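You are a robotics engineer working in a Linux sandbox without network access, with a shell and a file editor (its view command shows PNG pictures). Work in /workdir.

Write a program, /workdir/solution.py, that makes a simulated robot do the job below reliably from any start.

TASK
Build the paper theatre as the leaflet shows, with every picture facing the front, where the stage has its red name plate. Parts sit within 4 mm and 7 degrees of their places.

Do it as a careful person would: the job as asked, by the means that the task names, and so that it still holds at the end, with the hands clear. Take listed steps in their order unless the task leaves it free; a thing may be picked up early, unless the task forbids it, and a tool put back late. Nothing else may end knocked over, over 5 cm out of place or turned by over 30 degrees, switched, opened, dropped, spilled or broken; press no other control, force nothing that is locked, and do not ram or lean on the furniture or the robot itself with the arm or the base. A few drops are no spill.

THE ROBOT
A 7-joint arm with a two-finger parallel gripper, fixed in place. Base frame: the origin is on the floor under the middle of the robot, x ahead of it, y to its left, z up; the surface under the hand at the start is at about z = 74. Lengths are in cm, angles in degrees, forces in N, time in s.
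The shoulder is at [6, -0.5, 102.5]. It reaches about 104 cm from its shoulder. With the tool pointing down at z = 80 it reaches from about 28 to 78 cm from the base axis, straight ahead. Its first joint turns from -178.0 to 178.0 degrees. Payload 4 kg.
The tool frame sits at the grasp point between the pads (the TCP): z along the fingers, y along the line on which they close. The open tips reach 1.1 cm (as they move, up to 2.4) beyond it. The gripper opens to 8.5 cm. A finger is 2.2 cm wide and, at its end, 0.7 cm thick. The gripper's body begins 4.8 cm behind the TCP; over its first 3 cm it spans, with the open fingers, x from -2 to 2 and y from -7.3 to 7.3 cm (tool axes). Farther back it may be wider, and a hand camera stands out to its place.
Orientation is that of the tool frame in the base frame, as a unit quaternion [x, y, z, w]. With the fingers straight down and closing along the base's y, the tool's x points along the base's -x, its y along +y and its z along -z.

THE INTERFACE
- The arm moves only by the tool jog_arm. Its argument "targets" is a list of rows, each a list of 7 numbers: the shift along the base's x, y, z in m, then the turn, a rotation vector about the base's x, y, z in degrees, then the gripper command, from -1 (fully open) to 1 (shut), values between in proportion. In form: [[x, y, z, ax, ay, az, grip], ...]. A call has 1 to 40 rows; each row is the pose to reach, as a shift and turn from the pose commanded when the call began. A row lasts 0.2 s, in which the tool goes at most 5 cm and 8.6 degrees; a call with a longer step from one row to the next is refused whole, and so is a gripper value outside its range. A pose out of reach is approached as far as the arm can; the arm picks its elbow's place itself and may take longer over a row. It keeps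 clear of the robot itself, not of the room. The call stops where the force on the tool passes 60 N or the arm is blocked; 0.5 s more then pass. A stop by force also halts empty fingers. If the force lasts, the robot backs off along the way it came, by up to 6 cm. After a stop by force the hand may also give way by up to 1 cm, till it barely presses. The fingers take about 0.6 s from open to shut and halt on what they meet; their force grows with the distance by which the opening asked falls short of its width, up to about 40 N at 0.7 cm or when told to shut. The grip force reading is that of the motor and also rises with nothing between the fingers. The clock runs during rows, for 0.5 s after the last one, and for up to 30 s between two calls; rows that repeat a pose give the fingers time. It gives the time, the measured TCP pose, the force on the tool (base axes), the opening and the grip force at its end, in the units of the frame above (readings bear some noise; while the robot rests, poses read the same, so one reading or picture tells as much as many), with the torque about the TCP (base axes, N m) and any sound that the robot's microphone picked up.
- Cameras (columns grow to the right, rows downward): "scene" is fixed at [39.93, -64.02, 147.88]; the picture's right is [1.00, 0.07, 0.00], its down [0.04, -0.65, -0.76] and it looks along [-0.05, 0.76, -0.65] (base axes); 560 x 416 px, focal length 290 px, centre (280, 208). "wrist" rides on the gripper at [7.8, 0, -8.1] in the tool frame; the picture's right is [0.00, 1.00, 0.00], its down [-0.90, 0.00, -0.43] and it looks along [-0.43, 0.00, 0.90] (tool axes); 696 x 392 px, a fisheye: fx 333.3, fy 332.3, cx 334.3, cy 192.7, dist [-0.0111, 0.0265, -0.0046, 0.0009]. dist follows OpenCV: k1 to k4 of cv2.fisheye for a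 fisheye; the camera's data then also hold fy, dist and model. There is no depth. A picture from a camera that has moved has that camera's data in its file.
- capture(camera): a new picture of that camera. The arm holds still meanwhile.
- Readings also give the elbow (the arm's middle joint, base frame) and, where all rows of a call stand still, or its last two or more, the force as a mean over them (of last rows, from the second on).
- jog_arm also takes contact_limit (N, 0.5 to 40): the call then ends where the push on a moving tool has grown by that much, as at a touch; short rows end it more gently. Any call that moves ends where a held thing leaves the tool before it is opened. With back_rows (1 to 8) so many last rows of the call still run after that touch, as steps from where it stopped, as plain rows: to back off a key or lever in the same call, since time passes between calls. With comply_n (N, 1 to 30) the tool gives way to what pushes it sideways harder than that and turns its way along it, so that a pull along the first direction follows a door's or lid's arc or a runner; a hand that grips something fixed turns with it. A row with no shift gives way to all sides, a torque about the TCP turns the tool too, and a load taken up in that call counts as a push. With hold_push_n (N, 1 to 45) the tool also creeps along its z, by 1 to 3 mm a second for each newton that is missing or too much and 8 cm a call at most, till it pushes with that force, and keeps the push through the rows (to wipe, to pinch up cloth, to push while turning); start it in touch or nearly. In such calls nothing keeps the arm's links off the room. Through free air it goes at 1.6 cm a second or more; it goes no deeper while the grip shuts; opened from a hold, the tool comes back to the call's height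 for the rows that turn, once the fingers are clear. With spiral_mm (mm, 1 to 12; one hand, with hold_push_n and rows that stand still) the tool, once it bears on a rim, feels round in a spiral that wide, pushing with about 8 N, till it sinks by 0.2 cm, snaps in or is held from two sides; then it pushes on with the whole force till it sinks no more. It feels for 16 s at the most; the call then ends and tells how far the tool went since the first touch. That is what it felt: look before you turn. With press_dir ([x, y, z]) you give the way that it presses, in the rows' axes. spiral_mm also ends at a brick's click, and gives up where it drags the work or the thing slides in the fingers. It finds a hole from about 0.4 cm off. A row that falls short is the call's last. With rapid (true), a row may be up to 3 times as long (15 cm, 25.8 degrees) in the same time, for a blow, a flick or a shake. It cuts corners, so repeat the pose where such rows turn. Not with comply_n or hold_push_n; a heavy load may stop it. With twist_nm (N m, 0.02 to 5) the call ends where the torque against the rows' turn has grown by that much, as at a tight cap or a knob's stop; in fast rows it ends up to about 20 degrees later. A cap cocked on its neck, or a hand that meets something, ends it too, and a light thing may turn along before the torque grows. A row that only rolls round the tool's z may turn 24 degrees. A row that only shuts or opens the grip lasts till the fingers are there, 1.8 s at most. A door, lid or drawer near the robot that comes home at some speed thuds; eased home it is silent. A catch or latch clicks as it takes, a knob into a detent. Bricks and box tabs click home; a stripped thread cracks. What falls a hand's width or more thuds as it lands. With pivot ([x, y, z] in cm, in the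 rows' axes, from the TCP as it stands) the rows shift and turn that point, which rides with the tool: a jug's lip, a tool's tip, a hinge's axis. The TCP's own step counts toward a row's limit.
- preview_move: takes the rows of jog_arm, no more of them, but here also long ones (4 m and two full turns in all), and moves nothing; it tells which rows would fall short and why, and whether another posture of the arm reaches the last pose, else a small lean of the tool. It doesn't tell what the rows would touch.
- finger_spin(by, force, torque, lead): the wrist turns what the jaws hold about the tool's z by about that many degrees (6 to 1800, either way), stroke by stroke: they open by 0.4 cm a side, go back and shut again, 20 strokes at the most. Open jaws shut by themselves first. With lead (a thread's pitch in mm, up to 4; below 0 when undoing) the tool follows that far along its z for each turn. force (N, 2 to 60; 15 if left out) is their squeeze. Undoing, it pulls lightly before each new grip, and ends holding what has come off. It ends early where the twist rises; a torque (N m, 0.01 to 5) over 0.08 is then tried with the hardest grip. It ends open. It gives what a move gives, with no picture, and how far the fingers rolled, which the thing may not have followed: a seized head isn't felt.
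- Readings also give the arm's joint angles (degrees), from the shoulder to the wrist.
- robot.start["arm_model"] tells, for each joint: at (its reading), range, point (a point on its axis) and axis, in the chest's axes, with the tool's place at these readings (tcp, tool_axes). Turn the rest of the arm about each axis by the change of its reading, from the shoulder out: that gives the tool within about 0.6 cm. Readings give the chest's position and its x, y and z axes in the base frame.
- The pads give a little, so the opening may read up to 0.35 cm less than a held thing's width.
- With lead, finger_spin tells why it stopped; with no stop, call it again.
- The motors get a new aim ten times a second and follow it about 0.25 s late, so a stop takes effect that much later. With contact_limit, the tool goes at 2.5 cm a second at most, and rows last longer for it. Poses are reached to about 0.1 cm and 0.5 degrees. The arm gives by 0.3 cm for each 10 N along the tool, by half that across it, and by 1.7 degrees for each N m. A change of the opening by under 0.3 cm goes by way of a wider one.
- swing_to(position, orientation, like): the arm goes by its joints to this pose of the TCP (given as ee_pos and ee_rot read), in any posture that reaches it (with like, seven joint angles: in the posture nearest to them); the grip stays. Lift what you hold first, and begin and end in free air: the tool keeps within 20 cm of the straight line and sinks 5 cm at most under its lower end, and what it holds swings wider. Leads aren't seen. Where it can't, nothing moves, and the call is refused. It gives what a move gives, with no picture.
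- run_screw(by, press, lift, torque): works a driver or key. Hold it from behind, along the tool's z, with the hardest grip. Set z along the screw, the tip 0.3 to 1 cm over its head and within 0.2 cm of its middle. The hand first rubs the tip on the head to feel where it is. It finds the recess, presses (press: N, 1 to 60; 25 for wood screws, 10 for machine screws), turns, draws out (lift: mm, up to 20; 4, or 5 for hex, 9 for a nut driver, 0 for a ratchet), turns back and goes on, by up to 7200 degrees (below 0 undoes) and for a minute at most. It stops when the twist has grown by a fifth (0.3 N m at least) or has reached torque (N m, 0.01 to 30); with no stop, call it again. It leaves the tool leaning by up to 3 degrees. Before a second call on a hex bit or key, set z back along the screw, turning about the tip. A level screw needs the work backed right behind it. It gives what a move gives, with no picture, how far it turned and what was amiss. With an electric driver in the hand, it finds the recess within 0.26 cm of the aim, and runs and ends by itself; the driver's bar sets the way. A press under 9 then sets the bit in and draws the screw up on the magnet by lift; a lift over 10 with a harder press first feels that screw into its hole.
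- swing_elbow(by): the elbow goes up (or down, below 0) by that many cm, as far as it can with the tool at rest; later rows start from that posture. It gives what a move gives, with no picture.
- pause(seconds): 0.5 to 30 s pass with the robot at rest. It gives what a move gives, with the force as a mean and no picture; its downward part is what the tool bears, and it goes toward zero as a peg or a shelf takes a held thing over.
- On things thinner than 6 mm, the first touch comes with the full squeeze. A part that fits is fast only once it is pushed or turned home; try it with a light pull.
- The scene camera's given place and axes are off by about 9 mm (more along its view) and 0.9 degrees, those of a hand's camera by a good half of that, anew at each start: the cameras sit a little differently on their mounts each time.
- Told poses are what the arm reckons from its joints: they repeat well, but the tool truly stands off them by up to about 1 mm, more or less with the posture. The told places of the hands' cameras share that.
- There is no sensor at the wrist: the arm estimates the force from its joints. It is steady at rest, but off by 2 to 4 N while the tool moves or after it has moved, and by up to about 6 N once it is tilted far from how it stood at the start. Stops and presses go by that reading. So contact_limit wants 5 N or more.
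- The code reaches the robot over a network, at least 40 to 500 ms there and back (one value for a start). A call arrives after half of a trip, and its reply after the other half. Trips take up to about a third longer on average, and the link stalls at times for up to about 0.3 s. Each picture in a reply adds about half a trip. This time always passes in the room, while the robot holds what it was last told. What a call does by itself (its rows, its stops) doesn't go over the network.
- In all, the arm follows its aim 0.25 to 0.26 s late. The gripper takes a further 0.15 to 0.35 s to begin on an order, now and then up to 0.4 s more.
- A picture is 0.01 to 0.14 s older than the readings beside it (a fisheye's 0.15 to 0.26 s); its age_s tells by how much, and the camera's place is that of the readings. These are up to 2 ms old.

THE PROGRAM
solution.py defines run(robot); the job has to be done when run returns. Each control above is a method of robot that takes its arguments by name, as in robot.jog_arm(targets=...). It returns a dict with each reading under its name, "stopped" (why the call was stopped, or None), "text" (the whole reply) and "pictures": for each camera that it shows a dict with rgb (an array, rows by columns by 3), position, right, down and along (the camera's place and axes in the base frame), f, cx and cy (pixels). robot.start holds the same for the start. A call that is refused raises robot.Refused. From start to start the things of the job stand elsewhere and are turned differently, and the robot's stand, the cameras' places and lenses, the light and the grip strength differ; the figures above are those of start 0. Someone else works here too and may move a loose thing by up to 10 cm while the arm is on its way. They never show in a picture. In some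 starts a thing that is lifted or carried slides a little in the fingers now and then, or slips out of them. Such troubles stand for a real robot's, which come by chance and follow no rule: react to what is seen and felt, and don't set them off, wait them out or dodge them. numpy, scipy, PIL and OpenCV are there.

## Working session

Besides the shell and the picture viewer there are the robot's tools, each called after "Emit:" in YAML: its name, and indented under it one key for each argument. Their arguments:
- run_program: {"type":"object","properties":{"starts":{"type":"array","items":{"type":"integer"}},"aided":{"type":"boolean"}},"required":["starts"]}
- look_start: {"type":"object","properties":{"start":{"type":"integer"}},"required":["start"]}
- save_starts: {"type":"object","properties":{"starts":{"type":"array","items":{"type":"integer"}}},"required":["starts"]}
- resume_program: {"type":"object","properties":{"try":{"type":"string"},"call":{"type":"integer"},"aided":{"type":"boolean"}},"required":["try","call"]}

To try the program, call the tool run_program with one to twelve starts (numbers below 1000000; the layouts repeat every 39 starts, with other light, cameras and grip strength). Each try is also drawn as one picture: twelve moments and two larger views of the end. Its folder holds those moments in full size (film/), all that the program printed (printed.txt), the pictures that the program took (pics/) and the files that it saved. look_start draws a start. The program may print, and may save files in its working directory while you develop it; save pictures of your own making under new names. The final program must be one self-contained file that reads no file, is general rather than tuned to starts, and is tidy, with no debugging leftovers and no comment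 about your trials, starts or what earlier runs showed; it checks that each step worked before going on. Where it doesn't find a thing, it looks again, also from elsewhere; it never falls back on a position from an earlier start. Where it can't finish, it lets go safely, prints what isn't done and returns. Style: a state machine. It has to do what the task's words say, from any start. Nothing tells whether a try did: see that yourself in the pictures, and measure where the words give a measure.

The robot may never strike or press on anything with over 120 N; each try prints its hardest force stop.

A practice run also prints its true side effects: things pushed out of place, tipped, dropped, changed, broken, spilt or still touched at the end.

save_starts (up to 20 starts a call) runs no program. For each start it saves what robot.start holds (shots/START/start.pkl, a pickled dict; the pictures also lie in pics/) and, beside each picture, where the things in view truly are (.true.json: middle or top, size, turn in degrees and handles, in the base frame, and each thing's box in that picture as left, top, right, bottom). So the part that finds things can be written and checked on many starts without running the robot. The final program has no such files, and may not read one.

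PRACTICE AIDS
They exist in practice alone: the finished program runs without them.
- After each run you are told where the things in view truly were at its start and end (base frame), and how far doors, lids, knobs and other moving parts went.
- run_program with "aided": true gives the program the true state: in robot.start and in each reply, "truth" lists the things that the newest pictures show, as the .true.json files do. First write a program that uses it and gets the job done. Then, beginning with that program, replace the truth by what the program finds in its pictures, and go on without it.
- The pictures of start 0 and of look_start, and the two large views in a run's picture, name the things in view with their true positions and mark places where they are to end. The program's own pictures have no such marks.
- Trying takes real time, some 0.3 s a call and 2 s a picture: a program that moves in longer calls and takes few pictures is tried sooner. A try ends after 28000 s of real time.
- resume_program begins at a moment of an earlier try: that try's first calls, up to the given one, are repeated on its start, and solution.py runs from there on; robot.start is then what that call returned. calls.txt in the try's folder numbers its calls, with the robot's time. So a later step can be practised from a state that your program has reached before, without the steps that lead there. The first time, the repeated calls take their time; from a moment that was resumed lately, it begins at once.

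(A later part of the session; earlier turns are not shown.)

```bash
cd /workdir && cat src/a_core.py src/b_kit.py src/c_vision.py
```

```text
from collections import Counter
from functools import cache
from itertools import chain, product

import cv2
import numpy as np
from scipy.ndimage import gaussian_filter1d, maximum_filter1d, uniform_filter1d
from scipy.spatial import cKDTree
from scipy.spatial.transform import Rotation

# ------------------------------------------------------------------ poses
# A pose is a 4 x 4 matrix.  Lengths are in cm, angles in degrees.


def pose(shift=(0, 0, 0), turn=(0, 0, 0)):
    """The pose with this shift and this rotation vector."""
    T = np.eye(4)
    T[:3, :3] = cv2.Rodrigues(np.radians(np.asarray(turn, float)))[0]
    T[:3, 3] = shift
    return T


def flat(x, y, z, yaw):
    return pose((x, y, z), (0, 0, yaw))


def inv(T):
    out = np.eye(4)
    out[:3, :3] = T[:3, :3].T
    out[:3, 3] = -T[:3, :3].T @ T[:3, 3]
    return out


def at(T, points):
    return np.asarray(points, float) @ T[:3, :3].T + T[:3, 3]


def turn_of(T):
    return Rotation.from_matrix(T[:3, :3]).as_rotvec(degrees=True)


def yaw_of(T):
    return float(np.degrees(np.arctan2(T[1, 0], T[0, 0])))


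def wrap(angle):
    return (angle + 180) % 360 - 180


def heading(angle):
    return np.array([np.cos(np.radians(angle)), np.sin(np.radians(angle))])


def unit(v):
    v = np.asarray(v, float)
    return v / (np.linalg.norm(v, axis=-1, keepdims=True) + 1e-12)


def bilinear(image, uv):
    """The image's values at these pixel places, for any shape of uv."""
    spots = np.asarray(uv, np.float32).reshape(-1, 2)
    count = len(spots)
    spots = np.pad(spots, ((0, -count % 512 + 512), (0, 0))).reshape(-1, 512, 2)
    values = cv2.remap(image, spots, None, cv2.INTER_LINEAR, borderMode=cv2.BORDER_REPLICATE)
    return values.reshape(-1, *image.shape[2:])[:count].reshape(np.shape(uv)[:-1] + image.shape[2:])


# ------------------------------------------------------------------ shapes


class Prism:
    """An outline in the x-z plane, drawn out along y and set at `place` in its owner's frame."""

    CELL = 0.05
    RIM = 2.0

    def __init__(self, outline, thickness, place=None):
        outline = np.array(outline, float)
        ahead = np.roll(outline, -1, 0)
        if np.sum(outline[:, 0] * ahead[:, 1] - ahead[:, 0] * outline[:, 1]) < 0:
            outline = outline[::-1]
        self.outline = outline
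        self.place = np.eye(4) if place is None else place
        self.low = np.insert(outline.min(0), 1, -thickness / 2)
        self.high = np.insert(outline.max(0), 1, thickness / 2)
        self.corners = np.array(list(product(*zip(self.low, self.high))))
        self.field = None if len(outline) == 4 else self._field()

    def _cells(self, xz):
        return (xz - self.low[::2] + self.RIM) / self.CELL

    def _field(self):
        columns, rows = np.ceil(self._cells(self.high[::2] + self.RIM)).astype(int) + 1
        mask = np.zeros((rows, columns), np.uint8)
        cv2.fillPoly(mask, [np.round(self._cells(self.outline) * 16).astype(np.int32)], 1, shift=4)
        outside, inside = (cv2.distanceTransform(m, cv2.DIST_L2, 5) for m in (1 - mask, mask))
        return (outside - inside) * self.CELL

    def inplane(self, points):
        """Signed distance of points from the outline, seen along y."""
        return bilinear(self.field, self._cells(points[..., ::2]))

    def distance(self, points):
        """Signed distance of points, given in the prism's own frame."""
        gaps = np.maximum(self.low - points, points - self.high)
        if self.field is not None:
            beyond = np.linalg.norm(np.maximum(gaps[..., ::2], 0), axis=-1)
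            inplane = self.inplane(points)
            gaps = np.stack([np.where(beyond > 0, np.maximum(inplane, beyond), inplane), gaps[..., 1]], -1)
        return np.linalg.norm(np.maximum(gaps, 0), axis=-1) + np.minimum(gaps.max(-1), 0)

    def blocks(self, eye, points, margin):
        """Which of the sight lines from the eye to the points pass through the prism."""
        span = points - eye
        span = np.where(np.abs(span) < 1e-9, 1e-9, span)
        a, b = (self.low - margin - eye) / span, (self.high + margin - eye) / span
        enter = np.maximum(np.minimum(a, b).max(1), 0)
        leave = np.minimum(np.maximum(a, b).min(1), 1 - (0.3 + 2 * margin) / np.linalg.norm(span, axis=1))
        hit = enter < leave
        if self.field is not None and hit.any():
            steps = enter[hit, None] + (leave - enter)[hit, None] * np.linspace(0, 1, 7)
            probes = eye + steps[..., None] * span[hit, None]
            hit[hit] = (self.inplane(probes) < margin).any(1)
        return hit

    def edges(self, step, faces_only=False):
        """Sample points of the edges, as rows for `line`."""
        rows = []
        corners = np.insert(self.outline, 1, 0, axis=1)
        sides = np.roll(corners, -1, 0) - corners
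        normals = unit(np.cross((0, -1, 0), -sides))
        for i, (corner, side, normal) in enumerate(zip(corners, sides, normals)):
            for y in (self.low[1], self.high[1]):
                start, face = corner + (0, y, 0), (0, np.sign(y), 0)
                rows.append(line(start, start + side, step, face, face if faces_only else normal))
            if not faces_only and np.cross(sides[i - 1], side)[1] < 0:
                rows.append(line(corner + (0, self.low[1], 0), corner + (0, self.high[1], 0), step,
                                 normal, normals[i - 1]))
        return shifted(self.place, np.concatenate(rows))


def box(x, y, z):
    """A block that spans these three ranges."""
    outline = [(x[0], z[0]), (x[1], z[0]), (x[1], z[1]), (x[0], z[1])]
    return Prism(outline, abs(y[1] - y[0]), pose((0, (y[0] + y[1]) / 2, 0)))


def line(start, end, step, face=(0, 0, 1), other_face=(0, 0, 1), groove=False):
    """Samples of an edge.  Each holds its place, its direction, the normals of the two faces
    that meet there, and whether it is a dark groove rather than a step in colour."""
    start, end = np.array(start, float), np.array(end, float)
    count = int(round(np.linalg.norm(end - start) / step))
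    rows = np.zeros((count, 5, 3))
    rows[:, 0] = start + (end - start) * (np.arange(count)[:, None] + 0.5) / max(count, 1)
    rows[:, 1], rows[:, 2], rows[:, 3], rows[:, 4] = unit(end - start), face, other_face, groove
    return rows


def shifted(T, edges):
    out = edges.copy()
    out[:, :4] = edges[:, :4] @ T[:3, :3].T
    out[:, 0] += T[:3, 3]
    return out


class Thing:
    """A rigid thing.  It stands in the room, or rides on a carrier (a board, the stage, the hand)."""

    def __init__(self, name, solids, edges):
        self.name, self.solids, self.edges = name, solids, edges
        self.carrier = None
        self.local = None

    @property
    def pose(self):
        if self.local is None or self.carrier is None:
            return self.local
        base = self.carrier.pose
        return None if base is None else base @ self.local

    def put(self, T, carrier=None):
        self.carrier = carrier
        self.local = T if carrier is None else inv(carrier.pose) @ T

    def placed_solids(self):
        return [(solid, self.pose @ solid.place) for solid in self.solids]


def top_of(thing):
    return at(thing.pose, thing.solids[0].corners)[:, 2].max()


def displacement(thing, T, other):
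    """How far the thing's corners move, at the most, from one pose to the other."""
    return np.linalg.norm(at(T, thing.solids[0].corners) - at(other, thing.solids[0].corners), axis=1).max()


# ------------------------------------------------------------------ the kit
# Stage, boards and cards share their axes: x to the right as seen from the front, y to the
# back, z up.  A card's origin is the middle of its tab's lower edge.  A beam's origin is its
# middle, and its x runs from the end with the crest's slot to the far end.

TABLE_Z = 74.0
STAGE_SIZE = (20.8, 16.8, 2.6)
BOARD_SIZE = (24.0, 26.0, 0.8)
HOLDER_HEIGHT = 1.1
CARD_THICKNESS = 0.2
TAB = 1.4
WING_TOP = 12.4
BEAM_SIZE = (14.2, 1.2, 2.2)
BEAM_NOTCHES = (-5.7, 0.1, 2.9, 5.7)
BEAM_SLOT = -4.3
NOTCH_DEPTH = 1.0
SLOT_DEPTH = 0.85
CREST_TAB = 0.6
BEAM_X, BEAM_Y = 8.2, 1.3
LEAFLET_SIZE = (42.0, 30.6)
LEAFLET_SLOPE = 60.0
LEAFLET_PICTURES = [(-15.2, 22.2, 4.4), (-5.1, 21.8, 4.2), (5.1, 21.8, 4.4), (15.4, 22.2, 2.8), (-15.2, 13.3, 2.8),
                    (-5.1, 13.4, 3.0), (5.1, 13.3, 3.2), (15.3, 13.0, 2.8), (-15.2, 4.7, 2.9), (-2.6, 4.8, 3.6),
                    (12.7, 5.0, 4.3)]


def mirrored(half):
    return half + [(-x, z) for x, z in half[::-1] if x]


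def tab_side(half_width):
    return [(half_width - 0.25, 0), (half_width, 0.25), (half_width, TAB)]


def tabbed(body, half_width):
    """The outline of a body, given from its right shoulder round to its left one, with its tab."""
    return tab_side(half_width) + body + [(-x, z) for x, z in tab_side(half_width)[::-1]]


def flipped(outline):
    return [(-x, z) for x, z in outline]


def top_with_beam_seats(half_width):
    return [(half_width, 12.8), (9.15, 12.8), (8.9, WING_TOP), (7.5, WING_TOP), (7.25, 12.8)]


FOUNTAIN = tabbed(mirrored([(2.03, TAB), (2.03, 2.5), (1.9, 2.65), (1.88, 3.9), (1.7, 4.9), (1.35, 5.8),
                            (0.95, 6.45), (0.5, 6.78), (0, 6.88)]), 1.2)
ARMCHAIR = tabbed(mirrored([(1.72, TAB), (1.8, 2.25), (1.72, 2.65), (1.95, 3.15), (2.05, 4.05), (1.9, 4.5),
                            (1.52, 4.7), (1.48, 5.35), (1.2, 5.95), (0.65, 6.3), (0, 6.4)]), 1.2)
URN = tabbed(mirrored([(1.7, TAB), (1.7, 1.88), (0.6, 1.88), (0.5, 2.1), (1.1, 2.65), (1.35, 3.9), (1.7, 4.45),
                       (1.8, 5.05), (1.6, 5.65), (1.1, 6.1), (0.5, 6.3), (0, 6.35)]), 1.2)
DANCER = tabbed([(1.7, TAB), (1.7, 1.88), (0.3, 1.88), (0.3, 2.4), (1.25, 3.1), (1.2, 3.5), (0.95, 3.8)]
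                + mirrored([(1.6, 4.05), (1.8, 4.45), (1.55, 4.85), (0.55, 5.15), (0.6, 5.9), (1.15, 6.65),
                            (0.6, 7.65), (0.3, 7.8)])
                + [(-0.45, 3.7), (-0.45, 1.88), (-1.7, 1.88), (-1.7, TAB)], 1.2)
LAMPS = [(x + 0.92 * np.cos(a), 2.83 + 0.92 * np.sin(a))
         for x in (5.4, 2.7, 0, -2.7, -5.4) for a in np.linspace(0.05, np.pi - 0.05, 6)]
FOOTLIGHTS = tabbed([(6.6, TAB), (6.6, 2.88)] + LAMPS + [(-6.6, 2.88), (-6.6, TAB)], 4.5)
BACKDROP = tabbed(mirrored([(9.5, TAB)] + top_with_beam_seats(9.5)), 6.0)
TREE = tabbed([(1.6, TAB), (2.05, 2.0), (2.2, 2.7), (1.95, 3.4), (1.4, 3.85), (0.7, 3.98), (-0.2, 3.6), (-0.2, 5.8),
               (0.4, 6.1), (0.7, 6.7), (0.65, 7.25), (1.5, 7.7), (1.85, 8.5), (1.8, 9.25), (2.6, 9.75),
               (2.95, 10.7), (2.7, 11.65), (2.1, 12.2), (1.4, WING_TOP), (-2.22, WING_TOP), (-2.22, TAB)], 1.6)
COLUMN = tabbed([(1.62, TAB), (1.62, 2.8), (1.02, 2.8), (1.02, 10.2), (1.82, 11.2), (1.82, WING_TOP),
                 (-2.2, WING_TOP), (-2.2, TAB)], 1.6)
ARCH = mirrored([(3.0, 10.65), (5.5, 9.35), (6.8, 7.1), (6.8, TAB), (7.1, TAB), (7.1, 0.25), (7.35, 0), (9.05, 0),
                 (9.3, 0.25), (9.3, TAB), (9.8, TAB)] + top_with_beam_seats(9.8))
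CREST = mirrored([(7.25, 0), (7.58, CREST_TAB), (9.4, CREST_TAB), (9.4, 2.1), (2.2, 3.8), (1.25, 4.8)])

# In the leaflet's order: name, outline, board, place on the board, length of its holder,
# place on the stage, and the middle and length of each of its slots there.
FIGURES, SCENERY = "figure board", "scenery board"
CARD_TABLE = [
    ("fountain", FOUNTAIN, FIGURES, (-1.0, -8.5), 3.6, (0.0, 4.2), [(0, 2.4)]),
    ("armchair", ARMCHAIR, FIGURES, (-7.4, -8.5), 3.6, (-2.6, 1.4), [(0, 2.4)]),
    ("flower urn", URN, FIGURES, (-1.0, -2.5), 3.6, (2.6, 1.4), [(0, 2.4)]),
    ("footlights", FOOTLIGHTS, FIGURES, (-4.2, 3.5), 10.2, (0.0, -7.2), [(0, 9.0)]),
    ("dancer", DANCER, FIGURES, (-7.4, -2.5), 3.6, (0.0, -1.6), [(0, 2.4)]),
    ("backdrop", BACKDROP, SCENERY, (0.0, 10.2), 13.2, (0.0, 7.0), [(0, 12.0)]),
    ("left tree", TREE, SCENERY, (-5.5, -3.4), 4.4, (-7.2, 4.2), [(0, 3.2)]),
    ("right tree", flipped(TREE), SCENERY, (5.5, -3.4), 4.4, (7.2, 4.2), [(0, 3.2)]),
    ("left column", COLUMN, SCENERY, (-5.5, -10.2), 4.4, (-7.2, 1.4), [(0, 3.2)]),
    ("right column", flipped(COLUMN), SCENERY, (5.5, -10.2), 4.4, (7.2, 1.4), [(0, 3.2)]),
    ("arch", ARCH, SCENERY, (0.0, 3.4), 19.8, (0.0, -4.4), [(-8.2, 2.2), (8.2, 2.2)]),
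    ("crest", CREST, FIGURES, (0.0, 10.0), 12.0, (0.0, BEAM_Y + BEAM_SLOT), []),
]
BEAM_Z = STAGE_SIZE[2] - TAB + WING_TOP - NOTCH_DEPTH + BEAM_SIZE[2] / 2


def slab(size):
    return box((-size[0] / 2, size[0] / 2), (-size[1] / 2, size[1] / 2), (0, size[2]))


class Slot:
    """A slot that holds a card upright.  `floor` is the pose of the middle of its floor on its carrier."""

    def __init__(self, x, y, top, length, depth):
        self.floor, self.length, self.depth = pose((x, y, top - depth)), length + 0.1, depth
        self.groove = line((x - length / 2 + 0.2, y, top - 0.12), (x + length / 2 - 0.2, y, top - 0.12), 0.4, groove=True)


def make_card(name, outline, board, rack, holder, seat, tabs):
    solid = Prism(outline, CARD_THICKNESS)
    edges = solid.edges(0.45, faces_only=True)
    card = Thing(name, [solid], edges[edges[:, 0, 2] > TAB + 0.05])
    card.outline = solid.edges(0.3, faces_only=True)
    card.faces = [pose((0, side * CARD_THICKNESS / 2, 0), (-90 * side, 0, 0)) for side in (-1, 1)]
    card.symmetric = np.allclose(sorted(solid.outline[:, 0]), sorted(-solid.outline[:, 0]))
    grid = np.array(list(product(np.arange(-10, 10, 0.25), [0], np.arange(0, 13, 0.25))))
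    card.spots = grid[solid.inplane(grid) < -0.2]
    card.board = board
    card.rack = pose((*rack, BOARD_SIZE[2]))
    card.holder = box((rack[0] - holder / 2, rack[0] + holder / 2), (rack[1] - 0.81, rack[1] + 0.81),
                      (BOARD_SIZE[2], BOARD_SIZE[2] + HOLDER_HEIGHT))
    card.rack_slots = [Slot(rack[0] + x, rack[1], BOARD_SIZE[2] + HOLDER_HEIGHT, length, HOLDER_HEIGHT)
                       for x, length in tabs or [(0, holder)]]
    card.seat_slots = [Slot(seat[0] + x, seat[1], STAGE_SIZE[2], length, TAB) for x, length in tabs]
    card.seat = pose((*seat, STAGE_SIZE[2] - TAB if tabs else BEAM_Z + BEAM_SIZE[2] / 2 - SLOT_DEPTH - CREST_TAB))
    card.seat_depth = TAB if tabs else SLOT_DEPTH
    return card


def make_beam(name):
    end, side, top = np.array(BEAM_SIZE) / 2
    block = box((-end, end), (-side, side), (-top, top))
    edges = block.edges(0.1)
    beam = Thing(name, [block], edges[(np.abs(edges[:, 1, 0]) < 0.5) | (np.arange(len(edges)) % 4 == 0)])
    cuts = [(x, -1, NOTCH_DEPTH) for x in BEAM_NOTCHES] + [(BEAM_SLOT, 1, SLOT_DEPTH)]
    grooves = [line((x, y * side, z * (top - 0.3)), (x, y * side, z * (top - depth + 0.1)), 0.1, (0, y, 0), (0, y, 0), True)
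               for x, z, depth in cuts for y in (-1, 1)]
    grooves += [line((x, 0.2 - side, z * (top - 0.1)), (x, side - 0.2, z * (top - 0.1)), 0.1, (0, 0, z), (0, 0, z), True)
                for x, z, depth in cuts]
    beam.grooves, beam.slot = np.concatenate(grooves), grooves[-1]
    beam.outline = block.edges(0.3)
    beam.faces = [pose((0, 0, top)), pose((0, -side, 0), (90, 0, 0))]
< truncated lines 334-457 >
....., 2]), 1.5)
        bent = angle * np.polyval([*np.asarray(self.lens["dist"])[::-1], 1], angle ** 2) / radius
        return np.stack([self.lens["f"] * bent * p[..., 0] + self.lens["cx"],
                         self.lens["fy"] * bent * p[..., 1] + self.lens["cy"]], -1)

    def rays(self, uv):
        """The directions, in the base frame, in which these pixels look."""
        spot = (uv - (self.lens["cx"], self.lens["cy"])) / (self.lens["f"], self.lens["fy"])
        angles = np.linspace(0, 1.5, 300)
        bent = angles * np.polyval([*np.asarray(self.lens["dist"])[::-1], 1], angles ** 2)
        angle = np.interp(np.linalg.norm(spot, axis=-1, keepdims=True), bent, angles)
        return np.concatenate([unit(spot) * np.sin(angle), np.cos(angle)], -1) @ self.camera[:3, :3].T

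    def shows(self, points, solids=(), margin=0.08):
        """Which of these points are in the picture and hidden by neither the hand nor the solids.
        With None for the solids, the hand hides nothing either."""
        uv = self.project(points)
        rows, columns = self.rgb.shape[:2]
        seen = (uv > 4).all(1) & (uv < (columns - 5, rows - 5)).all(1)
        seen &= np.hypot(uv[:, 0] - self.lens["cx"], uv[:, 1] - self.lens["cy"]) < 1.04 * self.lens["f"]
        eye = self.camera[:3, 3]
        for group, gap in ((self.hand, 0.25), (solids, margin)) if solids is not None else ():
            for solid, T in group:
                if seen.any():
                    back = inv(T)
                    seen[seen] = ~solid.blocks(at(back, eye), at(back, points[seen]), gap)
        return seen

    def colours(self, points):
        return bilinear(self.rgb, self.project(points))


class Trace:
    """The model edges that one view shows, and how strong an edge the picture has beside each."""

    STEP = 0.5

    def __init__(self, view, edges, T, solids, reach):
        placed = shifted(T, edges)
        sight = unit(view.camera[:3, 3] - placed[:, 0])
        worse, better = np.sort((sight[:, None] * placed[:, 2:4]).sum(2)).T
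        keep = ((worse > 0.12) | (worse * better < 0)) & (np.abs((sight * placed[:, 1]).sum(1)) < 0.96)
        keep[keep] = view.shows(placed[keep, 0] + 0.12 * unit(placed[keep, 2] + placed[keep, 3]), solids)
        self.view, self.edges, placed = view, edges[keep], placed[keep]
        self.uv = view.project(placed[:, 0])
        along = unit(view.project(placed[:, 0] + 0.01 * placed[:, 1]) - self.uv)
        self.normal = along[:, ::-1] * (-1, 1)
        pad = 8
        offsets = np.arange(-round(reach / self.STEP) - pad, round(reach / self.STEP) + pad + 1) * self.STEP
        spots = self.uv[:, None] + offsets[:, None] * self.normal[:, None]
        profile = sum(bilinear(view.rgb, spots + k * along[:, None]) for k in (-1.5, -0.5, 0.5, 1.5)) / 4
        steps = np.linalg.norm(gaussian_filter1d(profile, 1.4, axis=1, order=1), axis=2)
        grooves = 3 * np.maximum(gaussian_filter1d(profile.mean(2), 3.0, axis=1, order=2), 0)
        self.strength = np.where(self.edges[:, 4, :1] > 0, grooves, steps)[:, pad:-pad]
        self.offsets = offsets[pad:-pad]

    def peaks(self):
        """For each sample: how far off the picture's edge lies (pixels), and how clear it is (0 to 1)."""
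        s = self.strength
        crest = (s[:, 1:-1] >= s[:, :-2]) & (s[:, 1:-1] > s[:, 2:])
        nearness = np.exp(-0.5 * (self.offsets[1:-1] / self.offsets[-1]) ** 2 * 2)
        best = (np.sqrt(s[:, 1:-1]) * crest * nearness).argmax(1)
        row = np.arange(len(s))
        a, b, c = s[row, best], s[row, best + 1], s[row, best + 2]
        offset = self.offsets[best + 1] + np.clip(0.5 * (a - c) / np.minimum(a - 2 * b + c, -1e-6), -1, 1) * self.STEP
        return offset, crest[row, best] * b ** 2 / (b ** 2 + 3.0 ** 2)

    def slide(self, T, camera=None):
        """How far each sample moves across its edge if the thing stood at T (pixels)."""
        return ((self.view.project(at(T, self.edges[:, 0]), camera) - self.uv) * self.normal).sum(1)


def nudged(T, change):
    return T @ pose(change[:3], change[3:])


def robust_step(jacobian, offset, clarity, spread, drift, scale):
    """The change that best explains the offsets.  `spread` is what is expected of each
    unknown beforehand (0 keeps it fixed) and `drift` how far it has gone already."""
    free = spread > 0
    J, prior = jacobian[:, free], 1 / spread[free] ** 2
    change = np.zeros(J.shape[1])
    for width in scale * np.array([2, 1.5, 1, 1, 1]):
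        weight = clarity / (1 + ((offset - J @ change) / width) ** 2) ** 2
        information = J.T @ (J * weight[:, None]) + np.diag(prior)
        change = np.linalg.solve(information, J.T @ (weight * offset) - prior * drift[free])
    full = np.zeros(len(spread))
    full[free] = change
    return full


class Fit:
    """A pose found in pictures.  `match` is the share of the `count` edge samples in view that agree
    with it, and `support` that share among those which tell its place along x, y and z."""

    def __init__(self, T, match=0.0, count=0, support=(0, 0, 0)):
        self.pose, self.match, self.count, self.support = T, match, count, support


def first_good(fits, good):
    """The first of these fits that is good, or else the best; a later one has to be clearly better."""
    best = Fit(None)
    for found in fits:
        if found.match > best.match + 0.04:
            best = found
        if best.match > good:
            break
    return best


FLAT = (1.0, 1.0, 0, 0, 0, 3.0)


def level_spread(T, rise=0.0, tilt=0.0):
    """Like FLAT, for a thing that lies on any of its faces and may be a little raised or tilted."""
    up = np.abs(T[2, :3]) > 0.75
    return np.concatenate([np.where(up, rise, 1.0), np.where(up, 3.0, tilt)])


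def seek(edges, T, views, solids, shift, turn):
    """The pose, within this shift and turn on the table, at which most edges meet the picture's."""
    about = lambda x, y, yaw: pose(T[:3, 3] + (x, y, 0)) @ pose(turn=(0, 0, yaw)) @ pose(-T[:3, 3]) @ T
    pixel = min(np.linalg.norm(view.camera[:3, 3] - T[:3, 3]) for view in views) / views[0].lens["f"]
    size = np.linalg.norm(edges[:, 0], axis=1).max()
    cell = max(1.5 * pixel, shift / 10)
    grid = np.stack(np.meshgrid(*(np.linspace(-span, span, 2 * int(np.ceil(span / step)) + 1) for span, step in
                                  ((shift, cell), (shift, cell), (turn, np.degrees(1.4 * cell / size))))), -1)
    grid = grid.reshape(-1, 3).astype(np.float32)
    total = np.zeros(len(grid), np.float32)
    for view in views:
        trace = Trace(view, edges[::1 + len(edges) // 900], T, solids, 1.3 * (shift + size * np.radians(turn)) / pixel)
        if not len(trace.uv):
            continue
        score = trace.strength / (trace.strength + 5.0)
        score = maximum_filter1d(score - uniform_filter1d(score, 21, axis=1), int(2 * cell / pixel) | 1, axis=1)
        slopes = np.array([trace.slide(about(*step)) / 0.05 for step in 0.05 * np.eye(3)], np.float32)
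        index = np.clip(grid @ slopes / Trace.STEP + score.shape[1] / 2, 0, score.shape[1] - 1).astype(np.int32)
        total += score[np.arange(len(score)), index].sum(1)
    return about(*grid[total.argmax()])


def fit(edges, T, views, solids, spread=FLAT, reaches=(5, 3, 2)):
    """Brings the model's edges onto the pictures', starting from the pose T.
    `solids` is a function that gives what may hide them while the thing stands at a pose."""
    spread, drift = np.array(spread, float), np.zeros(6)
    for reach in reaches:
        traces = [Trace(view, edges, T, solids(T), reach) for view in views]
        traces = [trace for trace in traces if len(trace.uv)]
        if sum(len(trace.uv) for trace in traces) < 8:
            return Fit(T)
        offset, clarity = np.concatenate([trace.peaks() for trace in traces], 1)
        jacobian = np.array([np.concatenate([trace.slide(nudged(T, step)) for trace in traces]) / 0.02
                             for step in 0.02 * np.eye(6)]).T
        change = robust_step(jacobian, offset, clarity, spread, drift, reach / 2.2)
        T, drift = nudged(T, change), drift + change
    agree = clarity * (np.abs(offset - jacobian @ change) < 1.0)
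    leverage = jacobian[:, :3] ** 2
    return Fit(T, agree.mean(), len(agree), agree @ leverage / (leverage.sum(0) + 1e-9))


FINGER_GAP = line((1.1, 0, -0.6), (1.1, 0, 2.0), 0.05, (1, 0, 0), (1, 0, 0), groove=True)


def fit_alone(edges, T, view, solids):
    """A thing's pose as one view shows it, while the camera's mount may still be far off."""
    starts = (seek(edges, pose((0, 0, z)) @ T, [view], [], 2.5, 4.0) for z in (0, -1.2, 1.2, -2.4, 2.4, -3.6, 3.6))
    return first_good((fit(edges, start, [view], solids, (1, 1, 1, 1, 1, 2), (7, 5, 3, 2, 2)) for start in starts), 0.8)


def calibrate(mount, edges, T, views, solids):
    """Adjusts the camera's mount, in place, till all views agree on the thing's pose and on where
    the shut fingers meet.  Each view may be a little off its told pose.  Gives the thing's pose."""
    alone = [fit_alone(edges, T, view, solids) for view in views]
    traces = [Trace(view, edges, own.pose, solids(own.pose), 2) for view, own in zip(views, alone) if own.match > 0.55]
    if len(traces) < 5:
        return Fit(T)
    views = [trace.view for trace in traces]
    spread = np.array([*FLAT, 1.0, 1.0, 1.0, 0.6, 0.6, 0.6] + [0.06] * 6 * len(views))
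    drift, steps = np.zeros(len(spread)), 0.02 * np.eye(6)
    for scale in (20, 8, 3, 1.5, 1, 0.9, 0.9):
        offset, clarity, jacobian = [], [], []
        for i, view in enumerate(views):
            own = Trace(view, edges, T, solids(T), 2.5) if scale <= 1 else traces[i]
            gap = [Trace(view, FINGER_GAP, view.tool, None, 4)] if scale <= 1 and view.opening < 0.1 else []
            for trace, place in zip([own] + gap, (T, view.tool)):
                now, (found, clear) = trace.slide(place), trace.peaks()
                rows = np.zeros((len(now), len(spread)))
                rows[:, 6:12] = np.array([trace.slide(place, nudged(view.camera, step)) - now for step in steps]).T / 0.02
                if trace is own:
                    rows[:, :6] = np.array([trace.slide(nudged(T, step)) - now for step in steps]).T / 0.02
                    rows[:, 12 + 6 * i:18 + 6 * i] = rows[:, 6:12]
                offset, clarity, jacobian = offset + [found - now], clarity + [clear], jacobian + [rows]
        offset, clarity, jacobian = map(np.concatenate, (offset, clarity, jacobian))
        change = robust_step(jacobian, offset, clarity, spread, drift, scale)
        T, drift = nudged(T, change[:6]), drift + change
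        mount[:] = nudged(mount, change[6:12])
        for view, slip in zip(views, change[12:].reshape(-1, 6)):
            view.tool = nudged(view.camera, slip) @ inv(mount)
    agree = clarity * (np.abs(offset - jacobian @ change) < 1.0)
    return Fit(T, agree.mean(), len(agree))


def woodiness(colours):
    """High on the yellow wood of stage and boards, low on the table.  Colours are relative to white."""
    yellow = np.log(colours[..., :2].mean(-1) / colours[..., 2])
    return np.clip((yellow - 0.06) / 0.3, 0, 1) * np.clip(colours[..., 0] / 0.25 - 0.6, 0, 1)


def beam_look(colours):
    """High on things that are darker than what lies on both sides of them, the more so if narrow and reddish."""
    red, green, blue = np.moveaxis(np.log(colours), -1, 0)
    strokes = [cv2.line(np.zeros((49, 49), np.uint8), 24 - end, 24 + end, 1)
               for end in np.round([24 * heading(angle) for angle in range(0, 180, 12)]).astype(int)]
    near = cv2.morphologyEx(green, cv2.MORPH_CLOSE, cv2.getStructuringElement(cv2.MORPH_ELLIPSE, (13, 13)))
    far = np.max([cv2.morphologyEx(green, cv2.MORPH_CLOSE, stroke) for stroke in strokes], axis=0)
    dark = np.clip((near - green) / 0.6, 0, 1) + np.clip((far - green) / 0.6, 0, 1) * np.clip((far + 0.6) / 0.3, 0, 1)
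    return dark / 2 * np.clip(0.35 + (red - green - 0.4 * (green - blue)) / 0.15, 0.2, 1)


class Plan:
    """A feature of the views' colours, laid flat on a level plane, for coarse searches."""

    SCALE = 2.5
    LOW, HIGH = np.array([-15.0, -75.0]), np.array([110.0, 95.0])

    def __init__(self, views, z, feature, solids=()):
        x, y = np.meshgrid(*(np.arange(low, high, 1 / self.SCALE) for low, high in zip(self.LOW, self.HIGH)))
        points = np.stack([x, y, np.full(x.shape, z)], -1)
        total, weights = np.zeros(x.shape, np.float32), np.zeros(x.shape, np.float32)
        for view in views:
            colours = bilinear(cv2.GaussianBlur(view.rgb, (0, 0), 0.8), view.project(points)) / view.white + 0.02
            coarse = points[::2, ::2]
            seen = view.shows(coarse.reshape(-1, 3), solids).reshape(coarse.shape[:2])
            weight = seen * unit(view.camera[:3, 3] - coarse)[..., 2] ** 6
            weight = cv2.resize(weight.astype(np.float32), x.shape[::-1], interpolation=cv2.INTER_NEAREST)
            total += weight * feature(colours)
            weights += weight
        self.seen = (weights > 0.02).astype(np.float32)
        self.value = self.seen * total / (weights + 1e-9)

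    def rectangles(self, size, band, count):
        """Places (score, x, y, yaw) where the feature steps down across all of a rectangle's outline."""
        reach = int((np.hypot(*size) / 2 + band) * self.SCALE) + 1
        x, y = np.meshgrid(*[np.arange(-reach, reach + 1) / self.SCALE] * 2)

        def mean(image, kernel):
            return cv2.filter2D(image, -1, kernel / kernel.sum(), borderType=cv2.BORDER_CONSTANT)

        best, best_yaw = np.zeros_like(self.value), np.zeros_like(self.value)
        for yaw in np.arange(0, 180, 4.0):
            c, s = np.cos(np.radians(yaw)), np.sin(np.radians(yaw))
            gap = np.maximum(np.abs(c * x + s * y) - size[0] / 2, np.abs(c * y - s * x) - size[1] / 2)
            inner, outer = (np.clip((band / 2 - np.abs(gap + side * band / 2)) * self.SCALE + 0.5, 0, 1)
                            .astype(np.float32) for side in (1, -1))
            share = [np.maximum(mean(self.seen, kernel), 1e-3) for kernel in (inner, outer)]
            score = mean(self.value, inner) / share[0] - mean(self.value, outer) / share[1]
            score *= np.clip(share[0] * 2 - 0.8, 0, 1) * np.clip(share[1] * 3 - 0.6, 0, 1)
            best_yaw[score > best] = yaw
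            best = np.maximum(best, score)
        found = []
        while len(found) < count and best.max() > 0.05:
            row, column = np.unravel_index(best.argmax(), best.shape)
            found.append((best[row, column], *(self.LOW + np.array([column, row]) / self.SCALE), best_yaw[row, column]))
            centre, radius = (int(column), int(row)), int(min(4.0, size[1] + 0.3) * self.SCALE)
            stretch = radius if size[1] > 4 else int(size[0] / 3 * self.SCALE)
            cv2.ellipse(best, centre, (stretch, radius), float(best_yaw[row, column]), 0, 360, 0, -1)
        return found
```

```bash
cd /workdir && sed -n 268,360p src/b_kit.py; sed -n 1,40p src/c_vision.py; cat src/d_arm.py
```

```text
    beam.faces = [pose((0, 0, top)), pose((0, -side, 0), (90, 0, 0))]
    return beam


def make_leaflet(margin=1.2):
    """The leaflet with a margin round it.  Its origin is the middle of its lower edge, on the table."""
    width, height = LEAFLET_SIZE
    side = width / 2 + margin
    outline = [(-side, 0), (side, 0), (side, height + margin), (-side, height + margin)]
    return Thing("leaflet", [Prism(outline, 2 * margin, pose(turn=(LEAFLET_SLOPE - 90, 0, 0)))], None)


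class World:
    """What the robot believes about the things of the job."""

    def __init__(self):
        self.cards = [make_card(*row) for row in CARD_TABLE]
        self.card = {card.name: card for card in self.cards}
        self.crest = self.card["crest"]
        self.stage = Thing("stage", [slab(STAGE_SIZE)], slab(STAGE_SIZE).edges(0.4))
        self.boards = {}
        for name in (FIGURES, SCENERY):
            own = [card for card in self.cards if card.board == name]
            solids = [slab(BOARD_SIZE)] + [card.holder for card in own]
            board = self.boards[name] = Thing(name, solids, np.concatenate([s.edges(0.6) for s in solids]))
            for card in own:
                card.board = card.carrier = board
                card.local = card.rack
        self.beams = [make_beam("first beam"), make_beam("second beam")]
        self.leaflet = make_leaflet()
        self.table = Thing("table", [], None)
        self.table.put(np.eye(4))
        self.slabs, self.parts = [self.stage, *self.boards.values()], self.cards + self.beams
        self.things = [*self.slabs, *self.parts, self.leaflet]

    def slots(self):
        """Every slot, with its carrier and the card that it is meant for."""
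        return [(slot, carrier, card) for card in self.cards
                for carrier, slots in ((self.stage, card.seat_slots), (card.board, card.rack_slots)) for slot in slots]

    def solids(self, but=()):
        return [pair for thing in self.things if thing.pose is not None and thing not in but
                for pair in thing.placed_solids()]

    def riders(self, thing):
        return [other for other in self.things if other.carrier is thing]

    def hiders(self, thing):
        """A function that gives all solids as they would stand with this thing at a pose."""
        riders = self.riders(thing)
        others = self.solids(but=[thing, *riders])
        own = [(solid, solid.place) for solid in thing.solids]
        own += [(solid, rider.local @ solid.place) for rider in riders for solid in rider.solids]
        return lambda T: others + [(solid, T @ place) for solid, place in own]

    def edges(self, thing):
        """The edges that show where the stage or a board is, in its own frame.  The stage's cards may lean."""
        rows = np.concatenate([thing.edges] + [shifted(rider.local, rider.edges) for rider in self.riders(thing)])
        if thing is not self.stage:
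            return rows
        grooves = [slot.groove for card in self.cards if card.carrier is not thing for slot in card.seat_slots]
        return np.concatenate([rows[rows[:, 0, 2] < STAGE_SIZE[2] + 2.0], *grooves])


# ------------------------------------------------------------------ the hand

FULL_OPENING = 8.53


def tip_reach(opening):
    """How far the finger tips stand beyond the TCP."""
    return np.sqrt(5.715 ** 2 - (opening / 2 - 0.52) ** 2) - 3.28


PALM = ((-2.0, 2.0), (-4.0, 4.0), (-9.0, -4.8))
WRIST_BLOCKS = [((-4.2, 4.2), (-4.2, 4.2), (-24.0, -8.0)), ((3.0, 10.0), (-2.0, 2.0), (-12.0, -7.0)),
                ((3.0, 8.8), (-4.8, 4.8), (-18.0, -13.0)), ((-6.2, -3.0), (-2.0, 2.0), (-13.0, -8.0))]


def finger_blocks(opening):
    """Both fingers with their links, as blocks in the tool frame: ranges of x, y and z."""
    half, tip = opening / 2, tip_reach(opening)
    knuckles = np.linspace((half + 2.55, tip - 5.1), (5.55 + 0.08 * opening, -6.3 - 0.28 * opening), 4)
    blocks = [((-1.1, 1.1), (half, half + 0.7), (tip - 1.2, tip)), ((-1.1, 1.1), (half, half + 1.25), (tip - 4.6, tip - 0.9))]
    blocks += [((-1.9, 1.9), (y - 2.5, y + 0.7), (z - 1.3, z + 0.7)) for y, z in knuckles]
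    return blocks + [(x, (-y[1], -y[0]), z) for x, y, z in blocks]


# ------------------------------------------------------------------ seeing


def told_mount():
    """The wrist camera's nominal pose in the tool frame."""
    T = pose((7.78, 0, -8.1))
    T[:3, :3] = np.array([(0, 1, 0), (-0.90269, 0, -0.4303), (-0.4303, 0, 0.90269)]).T
    return T


def told_tool_axes(picture):
    """The tool's axes as the camera's data give them, which is finer than the readings do."""
    axes = np.array([picture["right"], picture["down"], picture["along"]], float).T
    return Rotation.from_matrix(axes @ told_mount()[:3, :3].T).as_matrix()


class View:
    """A picture of the wrist camera.  `mount` is shared by all views and gets calibrated."""

    def __init__(self, picture, tool, opening, mount):
        self.lens, self.tool, self.opening, self.mount = picture, tool, opening, mount
        rgb = picture["rgb"].astype(np.float32)
        self.rgb = rgb * (200 / max(np.percentile(rgb.max(2), 85), 30))
        pixels = self.rgb[::4, ::4].reshape(-1, 3)
        palest = pixels.min(1)
        self.white = pixels[palest >= np.percentile(palest, 92)].mean(0)
        self.hand = [(block, tool @ block.place) for block in
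                     (box(*ranges) for ranges in [PALM, *finger_blocks(opening)])]

    @property
    def camera(self):
        return self.tool @ self.mount

    def project(self, points, camera=None):
        p = at(inv(self.camera if camera is None else camera), points)
        radius = np.hypot(p[..., 0], p[..., 1]) + 1e-9
        angle = np.minimum(np.arctan2(radius, p[..., 2]), 1.5)
        bent = angle * np.polyval([*np.asarray(self.lens["dist"])[::-1], 1], angle ** 2) / radius


# ------------------------------------------------------------------ the arm

DOWN = pose(turn=(0, 180, 0))
SHOULDER = np.array([5.96, -0.54, 102.48])
WRIST_BACK = 30.95
UPPER_ARM, FOREARM = 42.07, 31.44
REACH = 72.9


def tool_pose(place, yaw, lean=(0, 0)):
    """The tool pointing down, turned by yaw, with its tip then swung toward the level vector `lean`."""
    return pose(place, (lean[1], -lean[0], 0)) @ pose(turn=(0, 0, yaw)) @ DOWN


def lean_and_yaw(T):
    level = T[:2, 2]
    lean = unit(level) * np.degrees(np.arctan2(np.linalg.norm(level), -T[2, 2]))
    return lean, yaw_of(pose(turn=(-lean[1], lean[0], 0)) @ T @ DOWN)


def raised(T, height):
    return pose((0, 0, height)) @ T


def wrist_of(T):
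    """The wrist's place as seen from the shoulder."""
    return T[:3, 3] - WRIST_BACK * T[:3, 2] - SHOULDER


def bearing(T):
    x, y, _ = wrist_of(T)
    return float(np.degrees(np.arctan2(y, x)))


def joints_for(T):
    """The joint angles that reach this pose with the elbow up."""
    wrist = wrist_of(T)
    span = min(np.linalg.norm(wrist), UPPER_ARM + FOREARM - 1e-3)
    corner = lambda a, b, opposite: np.degrees(np.arccos(np.clip((a * a + b * b - opposite ** 2) / (2 * a * b), -1, 1)))
    shoulder = np.degrees(np.arctan2(np.hypot(*wrist[:2]), wrist[2])) - corner(UPPER_ARM, span, FOREARM)
    elbow = 180 - corner(UPPER_ARM, FOREARM, span)
    R = (inv(pose(turn=(0, 0, bearing(T))) @ pose(turn=(0, shoulder + elbow, 0))) @ T)[:3, :3]
    twist, bend, roll = np.degrees([np.arctan2(R[1, 2], R[0, 2]), np.arccos(np.clip(R[2, 2], -1, 1)),
                                    np.arctan2(R[2, 1], -R[2, 0])])
    return [float(angle) for angle in (bearing(T), shoulder, 0, elbow, -twist, bend, wrap(180 - roll))]


def strain(T):
    """How awkward this pose is for the arm; infinite where it is out of reach."""
    _, _, _, elbow, twist, bend, roll = joints_for(T)
    total = 0.0
    for value, easy, limit in ((np.linalg.norm(wrist_of(T)), 69.5, REACH), (elbow, 125, 140), (bend, 100, 113),
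                               (-bend, -35, -14), (abs(twist), 60, 110), (abs(roll), 145, 169)):
        if value > limit:
            return np.inf
        total += 2 * (max(value - easy, 0) / (limit - easy)) ** 2
    return total


def within_reach(T, spare=0.0):
    """This pose with the tool leant outward as far as the arm needs it to be, or inward till the wrist is bent."""
    outward = unit(T[:2, 3] - SHOULDER[:2])
    for _ in range(60):
        twist, bend = joints_for(T)[4:6]
        if np.linalg.norm(wrist_of(T)) > REACH + 0.2 - spare or bend > 114 - 5 * spare:
            lean = 0.75 * outward
        elif bend < 13 + 20 * spare or abs(twist) > 111 - 45 * spare:
            lean = -0.75 * outward
        else:
            break
        T = pose(T[:3, 3], (lean[1], -lean[0], 0)) @ pose(-T[:3, 3]) @ T
    return T


def plumb_line(T, height):
    """Poses from this one straight up to a height of the TCP."""
    rise = height - T[2, 3]
    parts = np.linspace(0, rise, int(rise / 4.4) + 2)[1:] if rise > 0 else []
    return [within_reach(raised(T, part), min(part / 15, 0.7)) for part in parts]


def rolls_freely(poses):
    """Whether the last joint stays within its range on a way through these poses."""
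    return np.abs(np.unwrap([joints_for(T)[6] for T in poses], period=360)).max() < 172


def turned_like(T, place):
    """The tool pointing down at a place, with the yaw that it has at T or the nearest that the last joint allows."""
    level = tool_pose(place, lean_and_yaw(T)[1])
    roll = joints_for(T)[6] + wrap(joints_for(level)[6] - joints_for(T)[6])
    return level @ pose(turn=(0, 0, roll - np.clip(roll, -160, 160)))


def way_through(goals, step, turn_step):
    """Poses on the way from the first goal through the others, rolling the way round that the last joint allows."""
    poses = []
    for here, goal in zip(goals, goals[1:]):
        (lean, yaw), (new_lean, new_yaw) = lean_and_yaw(here), lean_and_yaw(goal)
        turn = wrap(new_yaw - yaw)
        if abs(turn) > 12 or np.linalg.norm(goal[:3, 3] - here[:3, 3]) > 8:
            roll = joints_for(goal)[6] - joints_for(here)[6] + wrap(bearing(goal) - bearing(here))
            turn = roll + wrap(turn - roll)
        shift, sway = goal[:3, 3] - here[:3, 3], new_lean - lean
        swept = np.hypot(turn, np.linalg.norm(sway)) * (1 + np.linalg.norm([lean, new_lean], axis=1).max() / 250)
        count = int(np.ceil(max(np.linalg.norm(shift) / step, swept / turn_step, 1e-3)))
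        poses += [tool_pose(here[:3, 3] + share * shift, yaw + share * turn, lean + share * sway)
                  for share in np.arange(1, count + 1) / count]
    return poses


class Blocked(Exception):
    """The arm met something, or fell short of its goal."""


class Slipped(Exception):
    """The held thing has left the fingers."""


class Arm:
    """Moves the tool between poses and keeps the last readings."""

    DEAD_BAND = 0.45

    def __init__(self, robot):
        self.robot, self.reading = robot, robot.start
        self.grip = -1.0
        self.least_width = 0.0
        self.mount = told_mount()

    @property
    def pose(self):
        T = pose(self.reading["ee_pos"])
        T[:3, :3] = Rotation.from_quat(self.reading["ee_rot"]).as_matrix()
        return T

    @property
    def width(self):
        return self.reading["width"]

    @property
    def wrist_flipped(self):
        return self.reading["joint angles"][5] < 0

    def take(self, reading):
        """Keeps a reply, and checks that what was held is still there."""
        self.reading = reading
        if self.least_width and self.width < self.least_width:
            self.least_width = 0.0
            raise Slipped()

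    def look(self):
        picture = self.robot.capture(camera="wrist")["pictures"]["wrist"]
        tool = self.pose
        tool[:3, :3] = told_tool_axes(picture)
        return View(picture, tool, self.width, self.mount)

    def jog(self, poses, **options):
        """Runs through these poses and tells whether nothing stopped the tool."""
        origin = self.pose
        for first in range(0, len(poses), 40):
            part = poses[first:first + 40]
            rows = [[*((T[:3, 3] - origin[:3, 3]) / 100).tolist(), *turn_of(T @ inv(origin)).tolist(), self.grip] for T in part]
            self.take(self.robot.jog_arm(targets=rows, **options))
            origin = part[-1]
            if self.reading["stopped"]:
                return False
            if np.linalg.norm(self.pose[:3, 3] - origin[:3, 3]) > 1.5:
                raise Blocked()
        return True

    def move(self, *goals, step=4.5):
        """Goes through the goals in free air, and comes to rest."""
        poses = way_through([self.pose, *goals], step, 8.0)
        if not self.jog(poses + poses[-1:] * 2):
            raise Blocked()

    def feel(self, *goals, limit=10.0, step=0.5):
        """Goes slowly through the goals, and tells whether it got there without a touch."""
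        poses = way_through([self.pose, *goals], step, 4.0)
        return self.jog(poses + poses[-1:], contact_limit=limit)

    def followable(self, goal, point):
        """The goal without a turn too small for the joints to follow, but with this point of the tool in its place."""
        if np.linalg.norm(turn_of(goal @ inv(self.pose))) < self.DEAD_BAND:
            return pose(at(goal, point) - at(self.pose, point)) @ self.pose
        return goal

    def set_fingers(self, *openings):
        """Brings the fingers to these openings, one after the other."""
        rows = [[0.0] * 6 + [float(1 - 2 * min(opening / FULL_OPENING, 1))] for opening in openings]
        self.grip = rows[-1][6]
        self.take(self.robot.jog_arm(targets=rows))

    def swing(self, T):
        """Goes to a pose in free air, into the posture with the elbow up."""
        self.take(self.robot.swing_to(position=T[:3, 3].tolist(), like=joints_for(T),
                                      orientation=Rotation.from_matrix(T[:3, :3]).as_quat().tolist()))

    def lift_elbow(self):
        if abs(self.reading["joint angles"][2]) > 30:
            self.take(self.robot.swing_elbow(by=15.0))
```

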